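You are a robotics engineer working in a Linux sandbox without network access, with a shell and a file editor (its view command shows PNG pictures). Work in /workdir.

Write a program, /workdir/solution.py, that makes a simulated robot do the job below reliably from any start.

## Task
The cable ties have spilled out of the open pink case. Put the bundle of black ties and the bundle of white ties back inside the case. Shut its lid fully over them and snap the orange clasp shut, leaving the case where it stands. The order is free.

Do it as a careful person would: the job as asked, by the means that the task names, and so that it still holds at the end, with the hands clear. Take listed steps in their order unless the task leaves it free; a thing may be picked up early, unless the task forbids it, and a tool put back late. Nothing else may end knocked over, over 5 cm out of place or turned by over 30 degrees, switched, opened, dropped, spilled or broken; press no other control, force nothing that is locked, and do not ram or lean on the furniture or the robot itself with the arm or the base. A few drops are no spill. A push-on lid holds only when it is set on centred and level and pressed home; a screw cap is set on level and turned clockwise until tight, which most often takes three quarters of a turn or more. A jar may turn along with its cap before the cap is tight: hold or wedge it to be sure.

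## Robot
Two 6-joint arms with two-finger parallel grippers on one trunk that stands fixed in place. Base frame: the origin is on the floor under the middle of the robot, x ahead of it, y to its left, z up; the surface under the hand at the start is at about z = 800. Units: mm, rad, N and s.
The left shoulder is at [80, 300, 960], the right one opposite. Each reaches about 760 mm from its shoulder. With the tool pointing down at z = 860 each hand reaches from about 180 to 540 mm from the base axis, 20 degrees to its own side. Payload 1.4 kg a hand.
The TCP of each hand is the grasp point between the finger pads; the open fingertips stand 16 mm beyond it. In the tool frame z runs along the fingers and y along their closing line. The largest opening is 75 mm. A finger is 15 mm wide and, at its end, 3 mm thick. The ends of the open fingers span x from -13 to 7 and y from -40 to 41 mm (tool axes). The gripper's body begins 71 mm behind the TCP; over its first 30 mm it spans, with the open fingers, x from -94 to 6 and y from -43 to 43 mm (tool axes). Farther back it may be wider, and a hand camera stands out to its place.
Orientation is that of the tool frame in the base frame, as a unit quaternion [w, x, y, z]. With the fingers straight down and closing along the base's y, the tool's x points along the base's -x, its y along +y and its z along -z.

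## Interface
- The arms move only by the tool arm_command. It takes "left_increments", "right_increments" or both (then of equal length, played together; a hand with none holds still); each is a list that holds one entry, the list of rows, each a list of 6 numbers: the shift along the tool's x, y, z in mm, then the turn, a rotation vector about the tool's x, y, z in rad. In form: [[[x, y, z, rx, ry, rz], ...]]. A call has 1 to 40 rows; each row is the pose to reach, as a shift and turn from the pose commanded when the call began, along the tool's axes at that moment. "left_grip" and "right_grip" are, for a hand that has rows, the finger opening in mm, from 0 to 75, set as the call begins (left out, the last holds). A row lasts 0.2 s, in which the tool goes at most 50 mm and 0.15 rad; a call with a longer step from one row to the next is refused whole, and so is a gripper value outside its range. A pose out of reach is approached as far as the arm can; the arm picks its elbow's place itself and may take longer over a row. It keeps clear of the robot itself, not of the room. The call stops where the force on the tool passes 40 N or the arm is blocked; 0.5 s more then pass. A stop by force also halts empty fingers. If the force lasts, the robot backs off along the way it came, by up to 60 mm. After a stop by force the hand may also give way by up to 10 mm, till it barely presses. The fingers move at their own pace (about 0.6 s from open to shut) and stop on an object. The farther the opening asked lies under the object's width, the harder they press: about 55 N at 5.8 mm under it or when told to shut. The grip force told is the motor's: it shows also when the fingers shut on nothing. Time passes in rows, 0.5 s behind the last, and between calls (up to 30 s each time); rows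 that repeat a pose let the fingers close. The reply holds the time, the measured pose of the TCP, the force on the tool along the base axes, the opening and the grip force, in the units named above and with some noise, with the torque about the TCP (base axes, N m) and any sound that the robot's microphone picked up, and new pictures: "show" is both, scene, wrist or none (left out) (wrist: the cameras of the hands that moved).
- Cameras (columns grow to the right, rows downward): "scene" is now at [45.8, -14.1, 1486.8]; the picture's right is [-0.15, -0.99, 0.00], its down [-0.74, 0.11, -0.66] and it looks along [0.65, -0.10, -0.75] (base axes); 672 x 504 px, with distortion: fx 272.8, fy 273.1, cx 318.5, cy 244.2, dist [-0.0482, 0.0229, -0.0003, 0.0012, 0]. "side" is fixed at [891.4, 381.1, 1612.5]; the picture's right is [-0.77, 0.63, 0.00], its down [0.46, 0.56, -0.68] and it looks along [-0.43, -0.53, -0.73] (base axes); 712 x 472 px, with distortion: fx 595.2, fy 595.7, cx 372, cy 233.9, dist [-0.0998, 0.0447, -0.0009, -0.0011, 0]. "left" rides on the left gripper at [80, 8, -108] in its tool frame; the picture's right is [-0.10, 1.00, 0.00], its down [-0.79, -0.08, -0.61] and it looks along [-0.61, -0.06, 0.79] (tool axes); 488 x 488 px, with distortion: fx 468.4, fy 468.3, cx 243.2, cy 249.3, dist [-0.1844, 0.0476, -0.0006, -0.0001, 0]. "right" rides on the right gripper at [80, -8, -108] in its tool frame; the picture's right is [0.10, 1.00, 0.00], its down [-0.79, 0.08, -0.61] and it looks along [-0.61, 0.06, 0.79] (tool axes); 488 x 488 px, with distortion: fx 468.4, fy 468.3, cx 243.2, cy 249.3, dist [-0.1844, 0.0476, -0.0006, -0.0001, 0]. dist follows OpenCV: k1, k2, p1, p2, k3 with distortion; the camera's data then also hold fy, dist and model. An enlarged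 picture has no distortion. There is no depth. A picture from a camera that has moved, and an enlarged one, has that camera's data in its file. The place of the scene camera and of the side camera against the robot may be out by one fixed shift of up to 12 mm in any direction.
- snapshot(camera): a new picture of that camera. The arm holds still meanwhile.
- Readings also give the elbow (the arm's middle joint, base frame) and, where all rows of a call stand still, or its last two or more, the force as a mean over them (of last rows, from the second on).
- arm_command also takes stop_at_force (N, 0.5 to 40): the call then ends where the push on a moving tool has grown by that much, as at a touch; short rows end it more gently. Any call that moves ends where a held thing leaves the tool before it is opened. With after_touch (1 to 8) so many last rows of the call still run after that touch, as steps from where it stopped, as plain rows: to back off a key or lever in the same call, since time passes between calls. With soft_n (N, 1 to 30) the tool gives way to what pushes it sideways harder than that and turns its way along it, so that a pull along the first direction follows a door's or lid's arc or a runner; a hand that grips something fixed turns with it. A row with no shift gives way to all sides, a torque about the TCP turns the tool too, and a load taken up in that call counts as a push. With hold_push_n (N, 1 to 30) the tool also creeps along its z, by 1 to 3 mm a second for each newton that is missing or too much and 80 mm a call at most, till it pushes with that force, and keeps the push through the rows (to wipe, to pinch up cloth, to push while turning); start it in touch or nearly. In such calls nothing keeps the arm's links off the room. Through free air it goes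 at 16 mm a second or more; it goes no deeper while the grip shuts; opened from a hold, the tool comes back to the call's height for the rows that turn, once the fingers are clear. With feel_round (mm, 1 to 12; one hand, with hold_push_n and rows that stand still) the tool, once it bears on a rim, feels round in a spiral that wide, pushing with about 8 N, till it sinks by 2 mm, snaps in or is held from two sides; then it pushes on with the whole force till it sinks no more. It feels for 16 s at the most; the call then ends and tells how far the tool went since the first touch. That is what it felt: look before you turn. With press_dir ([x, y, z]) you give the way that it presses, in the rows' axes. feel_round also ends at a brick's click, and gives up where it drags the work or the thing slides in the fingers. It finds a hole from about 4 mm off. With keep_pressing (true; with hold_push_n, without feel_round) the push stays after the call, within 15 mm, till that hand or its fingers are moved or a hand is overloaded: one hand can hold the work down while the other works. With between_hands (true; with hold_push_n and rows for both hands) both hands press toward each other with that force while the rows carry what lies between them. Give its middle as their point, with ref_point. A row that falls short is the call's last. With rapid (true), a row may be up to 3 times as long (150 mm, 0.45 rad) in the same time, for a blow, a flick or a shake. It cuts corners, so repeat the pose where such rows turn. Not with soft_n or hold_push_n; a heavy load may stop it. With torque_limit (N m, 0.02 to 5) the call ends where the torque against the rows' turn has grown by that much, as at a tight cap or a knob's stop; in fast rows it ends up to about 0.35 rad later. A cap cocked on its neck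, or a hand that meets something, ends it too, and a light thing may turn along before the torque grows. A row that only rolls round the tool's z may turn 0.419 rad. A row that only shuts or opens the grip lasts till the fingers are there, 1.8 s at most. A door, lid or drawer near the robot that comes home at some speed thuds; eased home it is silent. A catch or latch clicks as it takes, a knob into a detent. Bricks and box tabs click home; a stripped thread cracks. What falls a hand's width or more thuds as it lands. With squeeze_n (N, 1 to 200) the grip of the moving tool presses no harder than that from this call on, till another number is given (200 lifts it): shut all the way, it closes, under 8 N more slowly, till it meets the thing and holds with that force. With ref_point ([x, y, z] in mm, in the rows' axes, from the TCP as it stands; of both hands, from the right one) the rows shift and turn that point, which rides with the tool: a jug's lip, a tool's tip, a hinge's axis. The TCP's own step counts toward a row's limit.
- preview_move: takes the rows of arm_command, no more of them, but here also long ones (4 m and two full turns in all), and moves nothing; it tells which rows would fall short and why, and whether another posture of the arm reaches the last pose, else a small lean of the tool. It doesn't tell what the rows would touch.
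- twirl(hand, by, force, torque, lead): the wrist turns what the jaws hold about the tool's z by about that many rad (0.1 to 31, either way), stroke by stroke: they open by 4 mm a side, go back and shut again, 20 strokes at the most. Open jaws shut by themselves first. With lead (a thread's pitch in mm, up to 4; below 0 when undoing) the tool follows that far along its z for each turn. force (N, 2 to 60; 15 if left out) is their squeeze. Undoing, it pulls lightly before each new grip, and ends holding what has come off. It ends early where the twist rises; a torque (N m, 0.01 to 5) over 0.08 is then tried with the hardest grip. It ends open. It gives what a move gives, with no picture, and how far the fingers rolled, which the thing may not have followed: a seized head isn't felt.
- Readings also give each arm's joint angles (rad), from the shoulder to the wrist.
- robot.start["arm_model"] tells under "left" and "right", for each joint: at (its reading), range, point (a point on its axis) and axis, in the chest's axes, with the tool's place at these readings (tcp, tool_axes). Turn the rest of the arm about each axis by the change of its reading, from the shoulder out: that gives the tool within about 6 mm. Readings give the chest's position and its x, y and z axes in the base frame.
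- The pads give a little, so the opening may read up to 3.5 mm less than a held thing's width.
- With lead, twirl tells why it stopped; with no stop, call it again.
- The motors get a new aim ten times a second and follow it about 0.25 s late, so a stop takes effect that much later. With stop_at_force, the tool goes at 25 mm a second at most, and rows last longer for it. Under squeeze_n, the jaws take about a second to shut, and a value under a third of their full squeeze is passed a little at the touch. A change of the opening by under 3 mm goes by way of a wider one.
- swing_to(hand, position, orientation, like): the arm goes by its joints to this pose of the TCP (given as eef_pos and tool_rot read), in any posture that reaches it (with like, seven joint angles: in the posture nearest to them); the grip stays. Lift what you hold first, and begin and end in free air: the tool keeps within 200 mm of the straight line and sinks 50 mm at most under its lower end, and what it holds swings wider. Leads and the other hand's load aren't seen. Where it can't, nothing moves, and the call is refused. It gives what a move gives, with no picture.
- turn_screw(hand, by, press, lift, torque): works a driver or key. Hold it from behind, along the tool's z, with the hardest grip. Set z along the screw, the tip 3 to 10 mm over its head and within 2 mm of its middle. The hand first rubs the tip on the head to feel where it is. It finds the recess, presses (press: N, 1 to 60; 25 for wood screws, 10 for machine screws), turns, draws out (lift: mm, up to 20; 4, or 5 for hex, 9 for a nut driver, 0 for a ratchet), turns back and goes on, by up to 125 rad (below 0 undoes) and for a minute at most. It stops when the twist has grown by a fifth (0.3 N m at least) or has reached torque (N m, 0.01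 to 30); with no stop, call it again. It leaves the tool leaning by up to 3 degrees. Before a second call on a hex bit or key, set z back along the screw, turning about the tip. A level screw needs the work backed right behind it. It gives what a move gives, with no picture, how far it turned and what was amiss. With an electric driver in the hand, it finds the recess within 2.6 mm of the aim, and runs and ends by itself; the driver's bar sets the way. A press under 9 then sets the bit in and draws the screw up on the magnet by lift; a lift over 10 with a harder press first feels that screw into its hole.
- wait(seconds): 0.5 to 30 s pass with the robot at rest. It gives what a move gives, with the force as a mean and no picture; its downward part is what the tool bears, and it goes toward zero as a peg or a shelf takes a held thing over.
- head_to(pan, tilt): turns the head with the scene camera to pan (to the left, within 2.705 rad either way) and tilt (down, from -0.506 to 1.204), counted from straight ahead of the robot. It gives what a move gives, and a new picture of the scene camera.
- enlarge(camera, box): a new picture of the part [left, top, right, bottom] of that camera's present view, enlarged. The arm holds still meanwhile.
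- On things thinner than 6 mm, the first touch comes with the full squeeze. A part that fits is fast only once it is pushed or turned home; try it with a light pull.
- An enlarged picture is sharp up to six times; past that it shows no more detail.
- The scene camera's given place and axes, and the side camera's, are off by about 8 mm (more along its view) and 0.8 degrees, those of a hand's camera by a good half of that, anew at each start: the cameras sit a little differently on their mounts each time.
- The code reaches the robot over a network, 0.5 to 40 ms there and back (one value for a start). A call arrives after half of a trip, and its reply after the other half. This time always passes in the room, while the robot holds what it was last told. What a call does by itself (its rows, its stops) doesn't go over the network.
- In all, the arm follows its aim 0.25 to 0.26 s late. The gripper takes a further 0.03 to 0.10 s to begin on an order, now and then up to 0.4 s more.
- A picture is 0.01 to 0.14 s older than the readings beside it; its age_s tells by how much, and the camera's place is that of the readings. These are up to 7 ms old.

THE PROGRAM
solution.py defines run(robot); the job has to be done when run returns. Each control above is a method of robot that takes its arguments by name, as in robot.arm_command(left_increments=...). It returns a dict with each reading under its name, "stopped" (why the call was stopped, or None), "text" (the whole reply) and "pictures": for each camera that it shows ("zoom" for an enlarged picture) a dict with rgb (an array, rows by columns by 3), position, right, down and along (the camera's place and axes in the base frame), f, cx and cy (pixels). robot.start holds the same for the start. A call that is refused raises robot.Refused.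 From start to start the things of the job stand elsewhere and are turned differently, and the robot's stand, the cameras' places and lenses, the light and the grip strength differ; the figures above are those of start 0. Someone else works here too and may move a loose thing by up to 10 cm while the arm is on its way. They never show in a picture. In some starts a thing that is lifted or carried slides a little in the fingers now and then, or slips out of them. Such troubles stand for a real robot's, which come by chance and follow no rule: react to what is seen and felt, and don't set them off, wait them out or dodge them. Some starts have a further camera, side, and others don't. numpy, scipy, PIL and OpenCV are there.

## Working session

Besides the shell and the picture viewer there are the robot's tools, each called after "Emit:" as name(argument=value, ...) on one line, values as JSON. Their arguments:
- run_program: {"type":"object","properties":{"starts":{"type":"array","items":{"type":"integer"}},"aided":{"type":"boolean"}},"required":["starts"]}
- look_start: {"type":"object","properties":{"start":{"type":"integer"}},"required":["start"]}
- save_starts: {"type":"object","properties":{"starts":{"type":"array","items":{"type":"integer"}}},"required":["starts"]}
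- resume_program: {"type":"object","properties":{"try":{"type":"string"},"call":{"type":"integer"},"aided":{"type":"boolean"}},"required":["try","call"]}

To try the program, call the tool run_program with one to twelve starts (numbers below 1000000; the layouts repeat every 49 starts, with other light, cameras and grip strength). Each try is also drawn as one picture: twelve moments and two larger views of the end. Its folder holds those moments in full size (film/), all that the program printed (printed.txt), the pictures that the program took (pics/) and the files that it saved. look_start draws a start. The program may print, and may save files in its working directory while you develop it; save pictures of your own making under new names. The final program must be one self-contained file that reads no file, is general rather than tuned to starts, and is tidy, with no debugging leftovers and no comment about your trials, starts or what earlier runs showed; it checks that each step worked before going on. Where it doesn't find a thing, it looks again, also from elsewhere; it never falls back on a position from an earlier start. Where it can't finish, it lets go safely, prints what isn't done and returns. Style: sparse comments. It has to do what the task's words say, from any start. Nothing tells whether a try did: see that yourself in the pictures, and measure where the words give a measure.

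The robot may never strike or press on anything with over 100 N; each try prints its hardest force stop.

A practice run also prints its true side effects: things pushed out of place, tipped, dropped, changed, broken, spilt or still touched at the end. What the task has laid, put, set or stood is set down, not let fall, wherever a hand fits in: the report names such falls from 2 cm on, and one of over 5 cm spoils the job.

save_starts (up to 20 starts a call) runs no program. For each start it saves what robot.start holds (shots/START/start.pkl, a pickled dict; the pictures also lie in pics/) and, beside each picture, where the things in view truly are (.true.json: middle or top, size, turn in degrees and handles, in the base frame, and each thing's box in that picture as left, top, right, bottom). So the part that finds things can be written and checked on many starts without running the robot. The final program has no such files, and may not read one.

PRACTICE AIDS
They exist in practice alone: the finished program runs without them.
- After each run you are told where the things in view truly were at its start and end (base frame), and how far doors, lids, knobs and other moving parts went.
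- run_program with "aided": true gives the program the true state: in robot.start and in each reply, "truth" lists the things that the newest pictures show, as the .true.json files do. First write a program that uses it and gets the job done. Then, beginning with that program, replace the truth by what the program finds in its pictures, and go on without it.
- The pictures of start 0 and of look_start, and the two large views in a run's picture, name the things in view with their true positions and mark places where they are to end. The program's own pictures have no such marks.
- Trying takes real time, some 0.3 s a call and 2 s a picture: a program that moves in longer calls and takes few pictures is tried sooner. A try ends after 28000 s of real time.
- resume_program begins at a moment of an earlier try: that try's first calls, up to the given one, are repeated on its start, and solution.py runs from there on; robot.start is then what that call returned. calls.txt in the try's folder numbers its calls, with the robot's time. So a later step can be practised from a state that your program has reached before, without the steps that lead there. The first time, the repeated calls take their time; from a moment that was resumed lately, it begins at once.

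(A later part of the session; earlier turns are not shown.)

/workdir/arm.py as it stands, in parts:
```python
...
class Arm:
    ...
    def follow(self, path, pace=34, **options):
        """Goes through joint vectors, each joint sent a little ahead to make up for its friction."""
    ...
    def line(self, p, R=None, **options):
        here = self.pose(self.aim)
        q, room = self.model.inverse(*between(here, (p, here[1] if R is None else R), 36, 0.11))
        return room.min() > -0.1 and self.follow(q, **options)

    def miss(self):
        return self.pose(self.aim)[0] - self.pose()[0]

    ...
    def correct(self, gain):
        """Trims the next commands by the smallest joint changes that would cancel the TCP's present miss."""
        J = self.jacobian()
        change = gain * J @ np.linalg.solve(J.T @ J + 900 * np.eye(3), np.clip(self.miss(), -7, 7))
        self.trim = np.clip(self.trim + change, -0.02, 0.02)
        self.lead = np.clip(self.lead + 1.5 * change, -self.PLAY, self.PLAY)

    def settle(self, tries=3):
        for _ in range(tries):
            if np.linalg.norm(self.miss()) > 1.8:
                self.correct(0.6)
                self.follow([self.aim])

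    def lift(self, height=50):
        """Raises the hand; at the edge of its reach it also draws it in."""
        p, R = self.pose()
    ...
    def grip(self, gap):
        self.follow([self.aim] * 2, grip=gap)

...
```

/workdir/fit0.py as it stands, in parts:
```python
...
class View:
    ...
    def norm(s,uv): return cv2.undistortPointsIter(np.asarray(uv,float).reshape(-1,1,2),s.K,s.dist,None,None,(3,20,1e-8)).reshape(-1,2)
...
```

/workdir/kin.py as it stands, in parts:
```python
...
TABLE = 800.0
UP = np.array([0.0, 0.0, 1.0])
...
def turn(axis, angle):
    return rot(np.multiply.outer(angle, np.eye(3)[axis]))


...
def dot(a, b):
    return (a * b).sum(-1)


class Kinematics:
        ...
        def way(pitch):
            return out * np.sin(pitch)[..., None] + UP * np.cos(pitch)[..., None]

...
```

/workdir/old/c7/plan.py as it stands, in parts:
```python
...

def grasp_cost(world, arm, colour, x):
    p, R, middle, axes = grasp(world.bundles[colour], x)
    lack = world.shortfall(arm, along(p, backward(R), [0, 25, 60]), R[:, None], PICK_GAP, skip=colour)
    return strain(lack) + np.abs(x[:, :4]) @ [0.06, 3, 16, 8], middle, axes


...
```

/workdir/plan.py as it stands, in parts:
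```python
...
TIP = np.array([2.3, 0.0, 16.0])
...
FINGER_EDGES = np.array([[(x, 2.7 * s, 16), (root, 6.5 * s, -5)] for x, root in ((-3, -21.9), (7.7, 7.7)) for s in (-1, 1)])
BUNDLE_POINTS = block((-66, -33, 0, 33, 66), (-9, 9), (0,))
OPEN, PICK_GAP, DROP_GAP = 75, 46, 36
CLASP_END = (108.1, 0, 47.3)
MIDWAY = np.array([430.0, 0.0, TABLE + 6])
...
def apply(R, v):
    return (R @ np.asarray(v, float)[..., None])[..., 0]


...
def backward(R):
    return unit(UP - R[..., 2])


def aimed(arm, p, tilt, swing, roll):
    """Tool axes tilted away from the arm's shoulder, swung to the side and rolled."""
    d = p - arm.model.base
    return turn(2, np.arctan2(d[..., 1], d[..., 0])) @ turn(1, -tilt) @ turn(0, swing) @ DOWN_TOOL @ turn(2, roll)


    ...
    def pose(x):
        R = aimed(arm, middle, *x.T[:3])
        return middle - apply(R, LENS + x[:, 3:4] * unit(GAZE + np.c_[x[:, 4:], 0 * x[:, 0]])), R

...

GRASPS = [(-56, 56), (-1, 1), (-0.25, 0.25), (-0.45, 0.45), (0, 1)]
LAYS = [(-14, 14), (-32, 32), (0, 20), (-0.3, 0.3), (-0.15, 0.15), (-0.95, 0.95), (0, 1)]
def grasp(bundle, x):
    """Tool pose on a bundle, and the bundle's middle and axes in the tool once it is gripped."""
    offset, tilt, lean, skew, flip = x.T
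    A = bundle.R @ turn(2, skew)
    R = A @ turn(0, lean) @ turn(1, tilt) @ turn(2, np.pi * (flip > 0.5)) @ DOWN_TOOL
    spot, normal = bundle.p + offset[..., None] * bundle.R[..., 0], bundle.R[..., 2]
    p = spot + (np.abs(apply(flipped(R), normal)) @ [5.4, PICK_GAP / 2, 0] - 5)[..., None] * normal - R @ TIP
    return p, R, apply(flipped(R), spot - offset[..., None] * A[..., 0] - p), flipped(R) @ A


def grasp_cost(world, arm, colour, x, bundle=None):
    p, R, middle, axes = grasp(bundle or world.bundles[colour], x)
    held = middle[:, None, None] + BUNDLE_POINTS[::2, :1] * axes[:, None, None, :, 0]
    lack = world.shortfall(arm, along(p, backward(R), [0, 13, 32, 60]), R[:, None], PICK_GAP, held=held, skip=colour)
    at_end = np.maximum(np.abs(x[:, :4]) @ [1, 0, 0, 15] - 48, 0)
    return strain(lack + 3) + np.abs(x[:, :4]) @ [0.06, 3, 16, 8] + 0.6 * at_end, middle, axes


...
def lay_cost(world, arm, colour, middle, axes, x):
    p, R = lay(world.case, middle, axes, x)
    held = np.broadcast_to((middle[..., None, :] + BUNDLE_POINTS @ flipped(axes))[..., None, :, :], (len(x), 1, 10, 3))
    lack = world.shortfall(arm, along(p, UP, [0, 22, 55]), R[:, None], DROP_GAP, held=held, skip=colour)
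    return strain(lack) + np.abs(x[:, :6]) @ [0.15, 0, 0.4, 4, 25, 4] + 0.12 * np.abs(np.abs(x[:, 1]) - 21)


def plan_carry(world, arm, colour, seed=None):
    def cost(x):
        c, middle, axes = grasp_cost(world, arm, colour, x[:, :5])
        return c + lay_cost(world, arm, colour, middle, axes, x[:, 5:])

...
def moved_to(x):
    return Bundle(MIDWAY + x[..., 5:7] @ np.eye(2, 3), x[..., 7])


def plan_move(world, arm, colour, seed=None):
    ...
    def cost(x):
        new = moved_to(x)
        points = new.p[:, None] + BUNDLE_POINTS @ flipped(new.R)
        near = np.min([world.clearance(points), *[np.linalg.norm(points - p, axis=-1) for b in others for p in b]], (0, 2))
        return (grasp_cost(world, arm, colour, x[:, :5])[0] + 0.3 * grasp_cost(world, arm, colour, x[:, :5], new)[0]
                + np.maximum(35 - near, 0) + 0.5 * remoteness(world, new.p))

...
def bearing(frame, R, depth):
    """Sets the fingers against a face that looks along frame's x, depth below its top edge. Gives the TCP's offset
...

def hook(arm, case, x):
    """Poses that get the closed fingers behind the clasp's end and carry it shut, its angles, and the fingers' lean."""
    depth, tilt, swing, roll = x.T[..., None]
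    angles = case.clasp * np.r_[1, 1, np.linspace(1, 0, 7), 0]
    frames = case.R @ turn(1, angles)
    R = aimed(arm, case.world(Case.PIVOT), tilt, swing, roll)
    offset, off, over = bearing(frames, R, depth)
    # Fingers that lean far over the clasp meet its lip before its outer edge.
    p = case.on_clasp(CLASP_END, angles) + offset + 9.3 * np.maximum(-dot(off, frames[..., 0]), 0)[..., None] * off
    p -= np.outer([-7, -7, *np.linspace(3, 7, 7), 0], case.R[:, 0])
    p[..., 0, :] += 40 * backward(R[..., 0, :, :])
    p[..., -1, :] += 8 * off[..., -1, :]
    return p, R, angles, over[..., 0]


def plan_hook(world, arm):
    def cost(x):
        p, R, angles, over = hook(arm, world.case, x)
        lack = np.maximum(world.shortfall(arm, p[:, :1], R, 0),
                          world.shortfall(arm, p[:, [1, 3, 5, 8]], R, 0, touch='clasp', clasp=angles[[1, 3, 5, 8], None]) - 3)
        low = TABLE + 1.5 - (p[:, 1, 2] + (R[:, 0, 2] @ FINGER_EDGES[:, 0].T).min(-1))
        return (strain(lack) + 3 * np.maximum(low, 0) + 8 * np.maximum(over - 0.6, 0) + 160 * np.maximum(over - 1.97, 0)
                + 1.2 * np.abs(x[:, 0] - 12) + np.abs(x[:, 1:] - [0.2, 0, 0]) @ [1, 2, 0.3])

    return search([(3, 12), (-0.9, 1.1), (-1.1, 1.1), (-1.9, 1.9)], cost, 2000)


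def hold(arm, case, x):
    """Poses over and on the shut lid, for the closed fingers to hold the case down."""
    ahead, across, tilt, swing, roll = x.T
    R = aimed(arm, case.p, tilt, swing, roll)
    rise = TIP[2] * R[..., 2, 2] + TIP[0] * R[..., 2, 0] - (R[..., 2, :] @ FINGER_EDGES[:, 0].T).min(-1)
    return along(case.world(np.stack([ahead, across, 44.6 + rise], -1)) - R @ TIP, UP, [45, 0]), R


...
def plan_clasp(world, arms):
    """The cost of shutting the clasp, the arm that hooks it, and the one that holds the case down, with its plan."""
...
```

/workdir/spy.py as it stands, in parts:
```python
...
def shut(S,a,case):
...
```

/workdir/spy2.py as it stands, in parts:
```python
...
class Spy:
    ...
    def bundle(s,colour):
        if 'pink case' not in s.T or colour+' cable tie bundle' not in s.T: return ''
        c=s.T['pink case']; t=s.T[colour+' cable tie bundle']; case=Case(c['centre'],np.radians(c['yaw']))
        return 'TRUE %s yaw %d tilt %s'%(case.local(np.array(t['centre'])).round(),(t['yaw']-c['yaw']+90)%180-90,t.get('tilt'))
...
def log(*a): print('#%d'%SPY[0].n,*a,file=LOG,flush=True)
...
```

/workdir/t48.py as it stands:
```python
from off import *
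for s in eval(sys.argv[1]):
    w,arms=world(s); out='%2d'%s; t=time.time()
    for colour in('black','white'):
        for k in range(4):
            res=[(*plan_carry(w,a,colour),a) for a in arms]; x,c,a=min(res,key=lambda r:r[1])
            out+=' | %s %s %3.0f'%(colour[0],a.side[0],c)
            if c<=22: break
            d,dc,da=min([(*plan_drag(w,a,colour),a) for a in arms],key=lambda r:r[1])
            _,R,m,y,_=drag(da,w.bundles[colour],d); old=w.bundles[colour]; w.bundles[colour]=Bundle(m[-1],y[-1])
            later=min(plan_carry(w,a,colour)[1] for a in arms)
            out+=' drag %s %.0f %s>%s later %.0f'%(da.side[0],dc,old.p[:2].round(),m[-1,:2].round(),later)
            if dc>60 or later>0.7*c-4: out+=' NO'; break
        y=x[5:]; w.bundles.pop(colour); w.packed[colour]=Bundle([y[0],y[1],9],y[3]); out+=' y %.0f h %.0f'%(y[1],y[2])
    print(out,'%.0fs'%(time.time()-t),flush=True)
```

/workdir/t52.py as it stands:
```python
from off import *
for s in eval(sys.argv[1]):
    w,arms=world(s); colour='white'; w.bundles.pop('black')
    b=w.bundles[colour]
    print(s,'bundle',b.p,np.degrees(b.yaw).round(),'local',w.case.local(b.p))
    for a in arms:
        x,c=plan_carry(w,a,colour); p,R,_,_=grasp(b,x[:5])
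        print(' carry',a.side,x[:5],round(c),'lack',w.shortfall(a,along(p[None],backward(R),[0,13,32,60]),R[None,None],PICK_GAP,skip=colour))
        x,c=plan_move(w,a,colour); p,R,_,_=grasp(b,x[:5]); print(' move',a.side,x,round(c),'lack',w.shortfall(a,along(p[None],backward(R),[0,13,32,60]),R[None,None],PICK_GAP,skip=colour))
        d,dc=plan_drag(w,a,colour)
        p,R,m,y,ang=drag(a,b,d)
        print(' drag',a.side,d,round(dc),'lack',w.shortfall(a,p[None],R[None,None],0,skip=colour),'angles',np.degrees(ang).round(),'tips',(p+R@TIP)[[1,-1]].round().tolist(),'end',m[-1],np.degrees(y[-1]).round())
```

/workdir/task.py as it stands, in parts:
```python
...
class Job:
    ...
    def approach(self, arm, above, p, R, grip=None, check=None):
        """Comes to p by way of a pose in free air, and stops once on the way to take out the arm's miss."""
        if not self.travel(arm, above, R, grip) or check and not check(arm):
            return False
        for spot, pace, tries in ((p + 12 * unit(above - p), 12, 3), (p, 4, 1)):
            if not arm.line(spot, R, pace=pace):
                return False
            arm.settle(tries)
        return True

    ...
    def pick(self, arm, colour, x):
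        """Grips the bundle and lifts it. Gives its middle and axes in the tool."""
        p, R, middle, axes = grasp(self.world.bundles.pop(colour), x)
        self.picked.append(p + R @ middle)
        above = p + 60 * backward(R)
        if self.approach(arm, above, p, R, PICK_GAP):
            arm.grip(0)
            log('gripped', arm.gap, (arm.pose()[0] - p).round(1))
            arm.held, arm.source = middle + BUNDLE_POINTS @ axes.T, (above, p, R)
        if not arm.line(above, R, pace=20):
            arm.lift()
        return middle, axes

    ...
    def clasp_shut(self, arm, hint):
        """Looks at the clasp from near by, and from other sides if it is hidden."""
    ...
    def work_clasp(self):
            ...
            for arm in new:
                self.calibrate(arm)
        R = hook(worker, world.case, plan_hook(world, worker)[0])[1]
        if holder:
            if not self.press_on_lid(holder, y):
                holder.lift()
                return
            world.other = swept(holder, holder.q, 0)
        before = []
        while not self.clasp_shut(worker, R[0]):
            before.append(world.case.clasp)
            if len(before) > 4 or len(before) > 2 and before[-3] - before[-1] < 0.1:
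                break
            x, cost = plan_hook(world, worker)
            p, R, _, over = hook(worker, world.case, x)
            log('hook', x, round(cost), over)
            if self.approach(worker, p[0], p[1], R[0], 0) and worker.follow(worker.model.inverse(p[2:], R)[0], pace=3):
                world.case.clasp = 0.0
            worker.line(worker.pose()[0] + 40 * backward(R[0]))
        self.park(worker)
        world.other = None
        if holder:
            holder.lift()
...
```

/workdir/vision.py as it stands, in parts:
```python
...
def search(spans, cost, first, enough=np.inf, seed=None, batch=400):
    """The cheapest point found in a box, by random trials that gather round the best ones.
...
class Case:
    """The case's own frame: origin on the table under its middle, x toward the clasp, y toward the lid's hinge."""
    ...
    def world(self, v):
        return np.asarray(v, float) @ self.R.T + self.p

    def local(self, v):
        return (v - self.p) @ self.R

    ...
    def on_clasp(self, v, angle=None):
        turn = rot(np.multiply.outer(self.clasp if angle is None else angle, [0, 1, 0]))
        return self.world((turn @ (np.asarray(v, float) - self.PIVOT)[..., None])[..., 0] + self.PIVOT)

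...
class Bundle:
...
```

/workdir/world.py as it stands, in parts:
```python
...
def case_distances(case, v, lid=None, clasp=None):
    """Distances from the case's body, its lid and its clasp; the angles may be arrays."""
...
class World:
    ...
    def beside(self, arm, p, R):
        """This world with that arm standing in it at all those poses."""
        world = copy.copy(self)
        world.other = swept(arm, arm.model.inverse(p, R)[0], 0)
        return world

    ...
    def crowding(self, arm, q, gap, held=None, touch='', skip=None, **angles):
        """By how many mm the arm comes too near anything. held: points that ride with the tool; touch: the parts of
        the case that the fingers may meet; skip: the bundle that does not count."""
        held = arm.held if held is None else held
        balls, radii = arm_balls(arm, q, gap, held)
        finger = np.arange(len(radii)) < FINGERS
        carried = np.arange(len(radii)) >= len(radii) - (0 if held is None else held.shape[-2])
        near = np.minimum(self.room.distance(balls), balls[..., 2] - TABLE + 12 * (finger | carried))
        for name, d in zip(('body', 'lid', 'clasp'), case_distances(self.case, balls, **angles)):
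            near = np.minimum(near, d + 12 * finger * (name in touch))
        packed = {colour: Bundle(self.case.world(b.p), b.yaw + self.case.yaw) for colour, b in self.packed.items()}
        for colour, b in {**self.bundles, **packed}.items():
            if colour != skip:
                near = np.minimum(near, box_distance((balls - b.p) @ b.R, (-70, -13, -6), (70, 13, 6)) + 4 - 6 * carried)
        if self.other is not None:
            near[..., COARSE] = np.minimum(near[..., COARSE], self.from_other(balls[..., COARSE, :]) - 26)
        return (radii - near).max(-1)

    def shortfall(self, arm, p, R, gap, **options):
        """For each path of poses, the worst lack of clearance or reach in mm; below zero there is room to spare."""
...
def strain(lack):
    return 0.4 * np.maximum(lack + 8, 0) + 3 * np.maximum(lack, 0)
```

```bash
cd /workdir && mkdir -p old/c8 && cp kin.py vision.py arm.py world.py plan.py task.py old/c8/ && python3 - <<'E'
s=open('world.py').read()
s=s.replace("""        for name, d in zip(('body', 'lid', 'clasp'), case_distances(self.case, balls, **angles)):
            near = np.minimum(near, d + 12 * finger * (name in touch))
""","""        body, lid, clasp = case_distances(self.case, balls, **angles)
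        # A touch on the open lid's top tips the case over.
        for name, d in (('body', body), ('lid', lid - 7 * ~(finger | carried)), ('clasp', clasp)):
            near = np.minimum(near, d + 12 * finger * (name in touch))
""")
open('world.py','w').write(s)

s=open('plan.py').read()
s=s.replace("GRASPS = [(-56, 56), (-1, 1), (-0.25, 0.25), (-0.45, 0.45), (0, 1)]","GRASPS = [(-56, 56), (-1, 1), (-0.25, 0.25), (-0.45, 0.45), (-6, 6), (0, 1)]")
s=s.replace("offset, tilt, lean, skew, flip = x.T\n","offset, tilt, lean, skew, aside, flip = x.T[:6]\n")
s=s.replace("    spot, normal = bundle.p + offset[..., None] * bundle.R[..., 0], bundle.R[..., 2]\n",
"    spot, normal = bundle.p + apply(bundle.R, np.stack([offset, aside, 0 * aside], -1)), bundle.R[..., 2]\n")
s=s.replace("np.abs(x[:, :4]) @ [0.06, 3, 16, 8] + 0.6 * at_end","np.abs(x[:, :5]) @ [0.06, 3, 18, 8, 0.6] + 0.6 * at_end")
s=s.replace("""grasp_cost(world, arm, colour, x[:, :5])
        return c + lay_cost(world, arm, colour, middle, axes, x[:, 5:])""","""grasp_cost(world, arm, colour, x)
        return c + lay_cost(world, arm, colour, middle, axes, x[:, 6:])""")
s=s.replace("return Bundle(MIDWAY + x[..., 5:7] @ np.eye(2, 3), x[..., 7])","return Bundle(MIDWAY + x[..., 6:8] @ np.eye(2, 3), x[..., 8])")
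s=s.replace("grasp_cost(world, arm, colour, x[:, :5])[0] + 0.3 * grasp_cost(world, arm, colour, x[:, :5], new)[0]","grasp_cost(world, arm, colour, x)[0] + 0.3 * grasp_cost(world, arm, colour, x, new)[0]")
a=s.index("def hook(arm"); b=s.index("def hold(arm")
s=s[:a]+'''def hook(arm, case, x):
    """Poses that get the closed fingers behind the clasp, round its end or one side, and carry it shut.
    Also gives its angles on the way and the fingers' lean."""
    depth, tilt, swing, roll, side = x.T[..., None]
    side = np.round(side)
    angles = case.clasp * np.r_[1, 1, np.linspace(1, 0, 7), 0]
    frames = case.R @ turn(1, angles) @ turn(0, side * np.pi / 2)
    R = aimed(arm, case.world(Case.PIVOT), tilt, swing, roll)
    offset, off, over = bearing(frames, R, depth)
    edge = CLASP_END - np.stack([0 * side, 12.7 * side, 8 * side ** 2], -1)
    # Fingers that lean far over the clasp meet its lip before its outer edge.
    p = case.on_clasp(edge, angles) + offset + 9.3 * np.maximum(-dot(off, frames[..., 0]), 0)[..., None] * off
    p += np.outer([7, 7, *np.linspace(-3, -7, 7), 0], case.R[:, 0])
    p += (side * [-9, -9, *[4] * 7, 0])[..., None] * case.R[:, 1]
    p[..., 0, :] += 40 * backward(R[..., 0, :, :])
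    p[..., -1, :] += 8 * off[..., -1, :]
    return p, R, angles, over[..., 0]


def plan_hook(world, arm, slipped=()):
    def cost(x):
        p, R, angles, over = hook(arm, world.case, x)
        lack = np.maximum(world.shortfall(arm, p[:, :1], R, 0),
                          world.shortfall(arm, p[:, [1, 3, 5, 8]], R, 0, touch='clasp', clasp=angles[[1, 3, 5, 8], None]) - 3)
        low = TABLE + 1.5 - (p[:, 1, 2] + (R[:, 0, 2] @ FINGER_EDGES.reshape(-1, 3).T).min(-1))
        askew = np.abs(R[:, 0, :, 2] @ world.case.R[:, 1]) * np.maximum(over - 1.2, 0)
        return (strain(lack) + 3 * np.maximum(low, 0) + 8 * np.maximum(over - 0.6, 0) + 160 * np.maximum(over - 1.97, 0)
                + 25 * askew + 1.2 * np.abs(x[:, 0] - 12) + np.abs(x[:, 1:4] - [0.2, 0, 0]) @ [1, 2, 0.3]
                + 3 * (np.abs(x[:, 4]) > 0.5) + 8 * (np.round(x[:, 4:]) == np.round(slipped)).sum(1))

    return search([(3, 12), (-0.9, 1.1), (-1.1, 1.1), (-1.9, 1.9), (-1.2, 1.2)], cost, 3000, 10)


'''+s[b:]
open('plan.py','w').write(s)

s=open('task.py').read()
s=s.replace("""            if not arm.line(spot, R, pace=pace):
                return False
            arm.settle(tries)
""","""            if not arm.line(spot, R, pace=pace) or not arm.settle(tries):
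                return False
""")
s=s.replace("""            arm.grip(0)
            log('gripped', arm.gap, (arm.pose()[0] - p).round(1))
            arm.held, arm.source = middle + BUNDLE_POINTS @ axes.T, (above, p, R)
""","""            # Leaning fingers rise off the table as they close, so the hand sinks with them.
            arm.line(p - (1.5 + 16 * abs(x[2])) * UP, R, pace=3, grip=DROP_GAP)
            arm.grip(0)
            log('gripped', arm.gap, (arm.pose()[0] - p).round(1))
            if 14 < arm.gap < 34:
                arm.held, arm.source = middle + BUNDLE_POINTS @ axes.T, (above, p, R)
            else:
                arm.grip(DROP_GAP)
""")
s=s.replace("x[:5]","x").replace("x[5:]","x[6:]")
s=s.replace("""        before = []
        while not self.clasp_shut(worker, R[0]):
            before.append(world.case.clasp)
            if len(before) > 4 or len(before) > 2 and before[-3] - before[-1] < 0.1:
                break
            x, cost = plan_hook(world, worker)
""","""        before, side, slipped = np.inf, 0, []
        for _ in range(7):
            # The last stroke starts from nearly shut, and so presses the clasp home.
            if self.clasp_shut(worker, R[0]) and before < 0.25:
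                break
            if world.case.clasp > before - 0.15:
                slipped.append(side)
            if len(slipped) > 2:
                break
            x, cost = plan_hook(world, worker, slipped)
            before, side = world.case.clasp, x[4]
""")
open('task.py','w').write(s)

s=open('arm.py').read()
s=s.replace("""    def settle(self, tries=3):
        for _ in range(tries):
            if np.linalg.norm(self.miss()) > 1.8:
                self.correct(0.6)
                self.follow([self.aim])
""","""    def settle(self, tries=3):
        \"\"\"Takes out the arm's miss. False where it is so large that something must be in the way.\"\"\"
        for _ in range(tries):
            if 1.8 < np.linalg.norm(self.miss()) < 18:
                self.correct(0.6)
                self.follow([self.aim])
        return np.linalg.norm(self.miss()) < 10
""")
open('arm.py','w').write(s)
E
sed -i 's/x\[:5\]/x[:6]/g; s/x\[5:\]/x[6:]/g' t52.py t48.py
cat > t55.py <<'E'
from off import *
for s in eval(sys.argv[1]):
    w,arms=world(s); w.bundles={}; w.case.lid=0; t=time.time()
    c,worker,holder,y=plan_clasp(w,arms)
    if holder: w=w.beside(holder,*hold(holder,w.case,y))
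    x,c2=plan_hook(w,worker); p,R,_,over=hook(worker,w.case,x)
    print(s,'total %.0f'%c,worker.side,bool(holder),x,'cost %.0f over %.2f'%(c2,over),'z local',R[0][:,2]@w.case.R,'tips',w.case.local(p+R[0]@TIP)[[1,2,5,8]].round().tolist(),'%.0fs'%(time.time()-t),flush=True)
E
OMP_NUM_THREADS=1 python3 t52.py "[1,19,48]" > /tmp/a.txt & OMP_NUM_THREADS=1 python3 t55.py "[5,15,35,42,46,13,31,22,20]"; wait; cut -c1-200 /tmp/a.txt
```

```text
5 total 13 right True [12.    1.02 -0.72  1.53  1.19] cost 9 over 0.67 z local [ 0.3   0.87 -0.4 ] tips [[135.0, -14.0, 6.0], [125.0, -1.0, 6.0], [125.0, -1.0, 24.0], [112.0, 0.0, 35.0]] 14s
15 total 20 right True [12.    0.25 -0.44  0.15  0.07] cost 18 over 1.78 z local [ 0.31  0.36 -0.88] tips [[147.0, -4.0, 7.0], [137.0, -4.0, 7.0], [129.0, -4.0, 26.0], [111.0, -4.0, 37.0]] 18s
35 total 17 right True [12.    0.03 -0.47  0.06 -0.43] cost 15 over 1.87 z local [ 0.45  0.07 -0.89] tips [[149.0, -4.0, 9.0], [139.0, -4.0, 9.0], [129.0, -4.0, 27.0], [111.0, -4.0, 39.0]] 15s
42 total 27 right True [12.    0.67 -0.47 -0.04  0.49] cost 23 over 1.76 z local [ 0.24  0.67 -0.7 ] tips [[147.0, 1.0, 7.0], [137.0, 1.0, 7.0], [128.0, 1.0, 26.0], [110.0, 1.0, 37.0]] 11s
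46 total 18 right True [12.    0.14 -0.45  0.07 -0.24] cost 16 over 1.83 z local [ 0.42  0.18 -0.89] tips [[148.0, 1.0, 9.0], [138.0, 1.0, 9.0], [128.0, 1.0, 27.0], [110.0, 1.0, 39.0]] 16s
13 total 8 left True [12.    1.07 -0.33 -1.29 -1.06] cost 7 over 0.56 z local [-0.25 -0.86 -0.45] tips [[133.0, 12.0, 5.0], [123.0, -1.0, 5.0], [120.0, -4.0, 22.0], [107.0, -4.0, 35.0]] 7s
31 total 10 left True [12.    1.08 -0.27 -0.96 -0.91] cost 9 over 0.78 z local [ 0.39 -0.8  -0.45] tips [[137.0, 15.0, 6.0], [127.0, 2.0, 6.0], [126.0, 3.0, 23.0], [113.0, 1.0, 35.0]] 15s
22 total 5 left True [12.    1.1   0.27  1.12 -0.17] cost 4 over 0.60 z local [-0.51  0.74 -0.44] tips [[136.0, 9.0, 7.0], [126.0, 9.0, 7.0], [117.0, 9.0, 25.0], [106.0, 9.0, 35.0]] 9s
20 total 6 left True [12.    1.1  -0.01 -1.33 -0.12] cost 3 over 0.60 z local [-0.52 -0.72 -0.45] tips [[136.0, -8.0, 6.0], [126.0, -8.0, 6.0], [117.0, -8.0, 25.0], [106.0, -9.0, 34.0]] 7s
1 bundle [591. 147. 806.] 3.0 local [-50.68 112.36   6.  ]
 carry right [-47.02  -0.9    0.    -0.01  -0.05   0.29] 38 lack [4.49]
 move right [-56.    -0.88   0.11  -0.14   4.27   0.09 -13.41 -19.08  -0.5 ] 39 lack [0.16]
 drag right [-55.    -2.3   60.08   0.92  -0.28  -1.4 ] 40 lack [-2.63] angles [92. 81. 70. 60.] tips [[536.0, 130.0, 804.0], [536.0, 196.0, 804.0]] end [583.19 176.92 806.  ] -210.0
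 carry left [-50.06  -0.9    0.06  -0.21   0.93   0.44] 32 lack [1.14]
 move left [-56.    -0.88   0.03  -0.45   3.37   0.   -21.08  -7.5   -0.85] 33 lack [-2.91]
 drag left [ 1.94 -1.54 74.23  0.48 -0.49 -0.44] 32 lack [-8.17] angles [-131. -130. -129. -129.] tips [[608.0, 132.0, 805.0], [552.0, 189.0, 805.0]] end [539.34 200.21 806.  ] -354.0
19 bundle [688.  -9. 806.] 180.0 local [150.45  16.45   6.  ]
 carry right [-23.67   0.94  -0.22   0.22   0.45   1.  ] 136 lack [28.09]
 move right [49.33  0.92  0.25 -0.06 -5.35  0.59  0.71 -0.82 -3.2 ] 26 lack [-2.53]
 drag right [55.   -1.25 54.43  0.91 -0.37 -1.22] 34 lack [-7.98] angles [74. 64. 55. 47.] tips [[638.0, -27.0, 805.0], [621.0, 31.0, 805.0]] end [666.76  18.61 806.  ] 153.0
 carry left [56.    0.97  0.2   0.07  0.81  0.72] 124 lack [11.11]
 move left [19.76  0.82  0.15 -0.38 -0.11  0.77  0.17  0.21  2.02] 15 lack [-3.23]
 drag left [24.9  -1.1  43.42  0.74  0.01 -1.45] 30 lack [-8.19] angles [65. 59. 54. 49.] tips [[672.0, -28.0, 804.0], [651.0, 17.0, 804.0]] end [668.7   23.31 806.  ] 163.0
48 bundle [695. 114. 806.] 66.0 local [-186.87 -121.6     6.  ]
 carry right [-45.    -0.98  -0.25  -0.45   2.55   0.19] 49 lack [4.69]
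 move right [ -43.73   -0.97   -0.25   -0.44    6.      0.29    1.69 -173.66    0.02] 67 lack [3.82]
 drag right [-55.    -1.28 127.38   0.77   0.15  -1.71] 36 lack [0.29] angles [116.  93.  69.  48.] tips [[682.0, 53.0, 804.0], [596.0, 155.0, 804.0]] end [645.41 159.63 806.  ] -181.0
 carry left [-5.24 -0.87 -0.25 -0.45  4.58  0.26] 20 lack [-4.98]
 move left [ 56.    -0.87  -0.25  -0.45   3.1    0.4   12.64 125.31  -0.35] 42 lack [-3.01]
 drag left [ -1.49  -0.5  190.     0.9    0.06   0.46] 19 lack [-12.56] angles [71. 69. 67. 65.] tips [[721.0, 110.0, 807.0], [526.0, 128.0, 807.0]] end [505.91 130.98 806.  ] -120.0
```

```bash
cd /workdir; ls; wc -l kin.py vision.py arm.py world.py plan.py task.py spy2.py exp10.py build.py; cat build.py; cat exp10.py; cat spy2.py
```

```text
arm.py
base0.py
build.py
dev.py
doc.txt
exp1.py
exp10.py
exp11.py
exp12.py
exp2.py
exp3.py
exp4.py
exp5.py
exp6.py
exp7.py
exp8.py
exp9.py
fit0.pkl
fit0.py
fit1.py
kin.py
lay.py
log.txt
mont.py
off.py
old
pic.py
pics
pics.py
plan.py
replay.py
runs
shots
sm.py
solution.py
spy.py
spy2.py
start0
summ.py
t1.py
t10.py
t11.py
t12.py
t13.py
t14.py
t15.py
t16.py
t17.py
t18.py
t19.py
t2.py
t20.py
t21.py
t22.py
t23.py
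t24.py
t25.py
t26.py
t27.py
t28.py
t29.py
t3.py
t30.py
t31.py
t32.py
t33.py
t34.py
t35.py
t36.py
t37.py
t38.py
t39.py
t4.py
t40.py
t41.py
t42.py
t43.py
t44.py
t45.py
t46.py
t47.py
t48.py
t49.py
t5.py
t50.py
t51.py
t52.py
t53.py
t54.py
t55.py
t6.py
t7.py
t8.py
t9.py
task.py
top.py
tr.py
v
vision.py
world.py
  103 kin.py
  345 vision.py
  176 arm.py
  172 world.py
  342 plan.py
  451 task.py
   31 spy2.py
    4 exp10.py
   16 build.py
 1640 total
import sys,re
mods=sys.argv[1:]
head=[];body=[]
for m in mods:
    L=open(m+'.py').read().split('\n'); keep=[]
    for l in L:
        if re.match(r'from \w+ import \*',l): continue
        if re.match(r'(import|from) ',l):
            if l not in head: head.append(l)
            continue
        keep.append(l)
    body.append('\n'.join(keep).strip('\n'))
std=sorted(h for h in head if h.split()[1] in('copy','itertools','math','time','pickle','collections'))
rest=sorted((h for h in head if h not in std),key=lambda h:(h.startswith('from'),h))
doc=open('doc.txt').read() if 'task' in mods else ''
open('solution.py','w').write(doc+'\n'.join(std)+'\n\n'+'\n'.join(rest)+'\n\n'+'\n\n\n'.join(body)+'\n')
def run(robot):
    S=Spy(robot); SPY.append(S)
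    try: main(S)
    finally: S.save()
import pickle
np.set_printoptions(suppress=True,linewidth=200,precision=2)
class Spy:
    def __init__(s,robot):
        s.r=robot; s.start=robot.start; s.Refused=robot.Refused; s.T={}; s.n=0; s.log=[('start',{},robot.start)]; s.note(robot.start); s.T0=dict(s.T)
    def note(s,o):
        for t in o.get('truth',[]): s.T[t['name']]=t
    def __getattr__(s,name):
        def f(**kw):
            o=getattr(s.r,name)(**kw); s.n+=1; s.note(o); s.log.append((name,kw,o)); s.o=o
            extra={k:v for k,v in o.items() if ('sound' in k or 'heard' in k or 'reach' in k)}
            if extra or o.get('stopped'): log('   !!',o.get('stopped'),extra)
            return o
        return f
    def state(s):
        if 'pink case' not in s.T0: return ''
        T=s.T; c=T['pink case']; c0=s.T0['pink case']
        return 'case d%s dyaw %s tilt %s lid %s clasp %s'%(np.array(c['centre'])-c0['centre'],c['yaw']-c0['yaw'],c['tilt'],T['pink case lid']['now'],T.get('orange case clasp',{}).get('now'))
    def bundle(s,colour):
        if 'pink case' not in s.T or colour+' cable tie bundle' not in s.T: return ''
        c=s.T['pink case']; t=s.T[colour+' cable tie bundle']; case=Case(c['centre'],np.radians(c['yaw']))
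        return 'TRUE %s yaw %d tilt %s'%(case.local(np.array(t['centre'])).round(),(t['yaw']-c['yaw']+90)%180-90,t.get('tilt'))
    def in_hand(s,arm,colour,middle,axes):
        t=s.T.get(colour+' cable tie bundle')
        if not t: return ''
        p,R=arm.pose(); A=R@axes
        return 'INHAND %s yaw %d tilt %s'%(((np.array(t['centre'])-p-R@middle)@A).round(),(t['yaw']-np.degrees(np.arctan2(A[1,0],A[0,0]))+90)%180-90,t.get('tilt'))
    def save(s): pickle.dump(s.log,open('log.pkl','wb'))
SPY=[]
def log(*a): print('#%d'%SPY[0].n,*a,file=LOG,flush=True)
LOG=open('log.txt','w')
```

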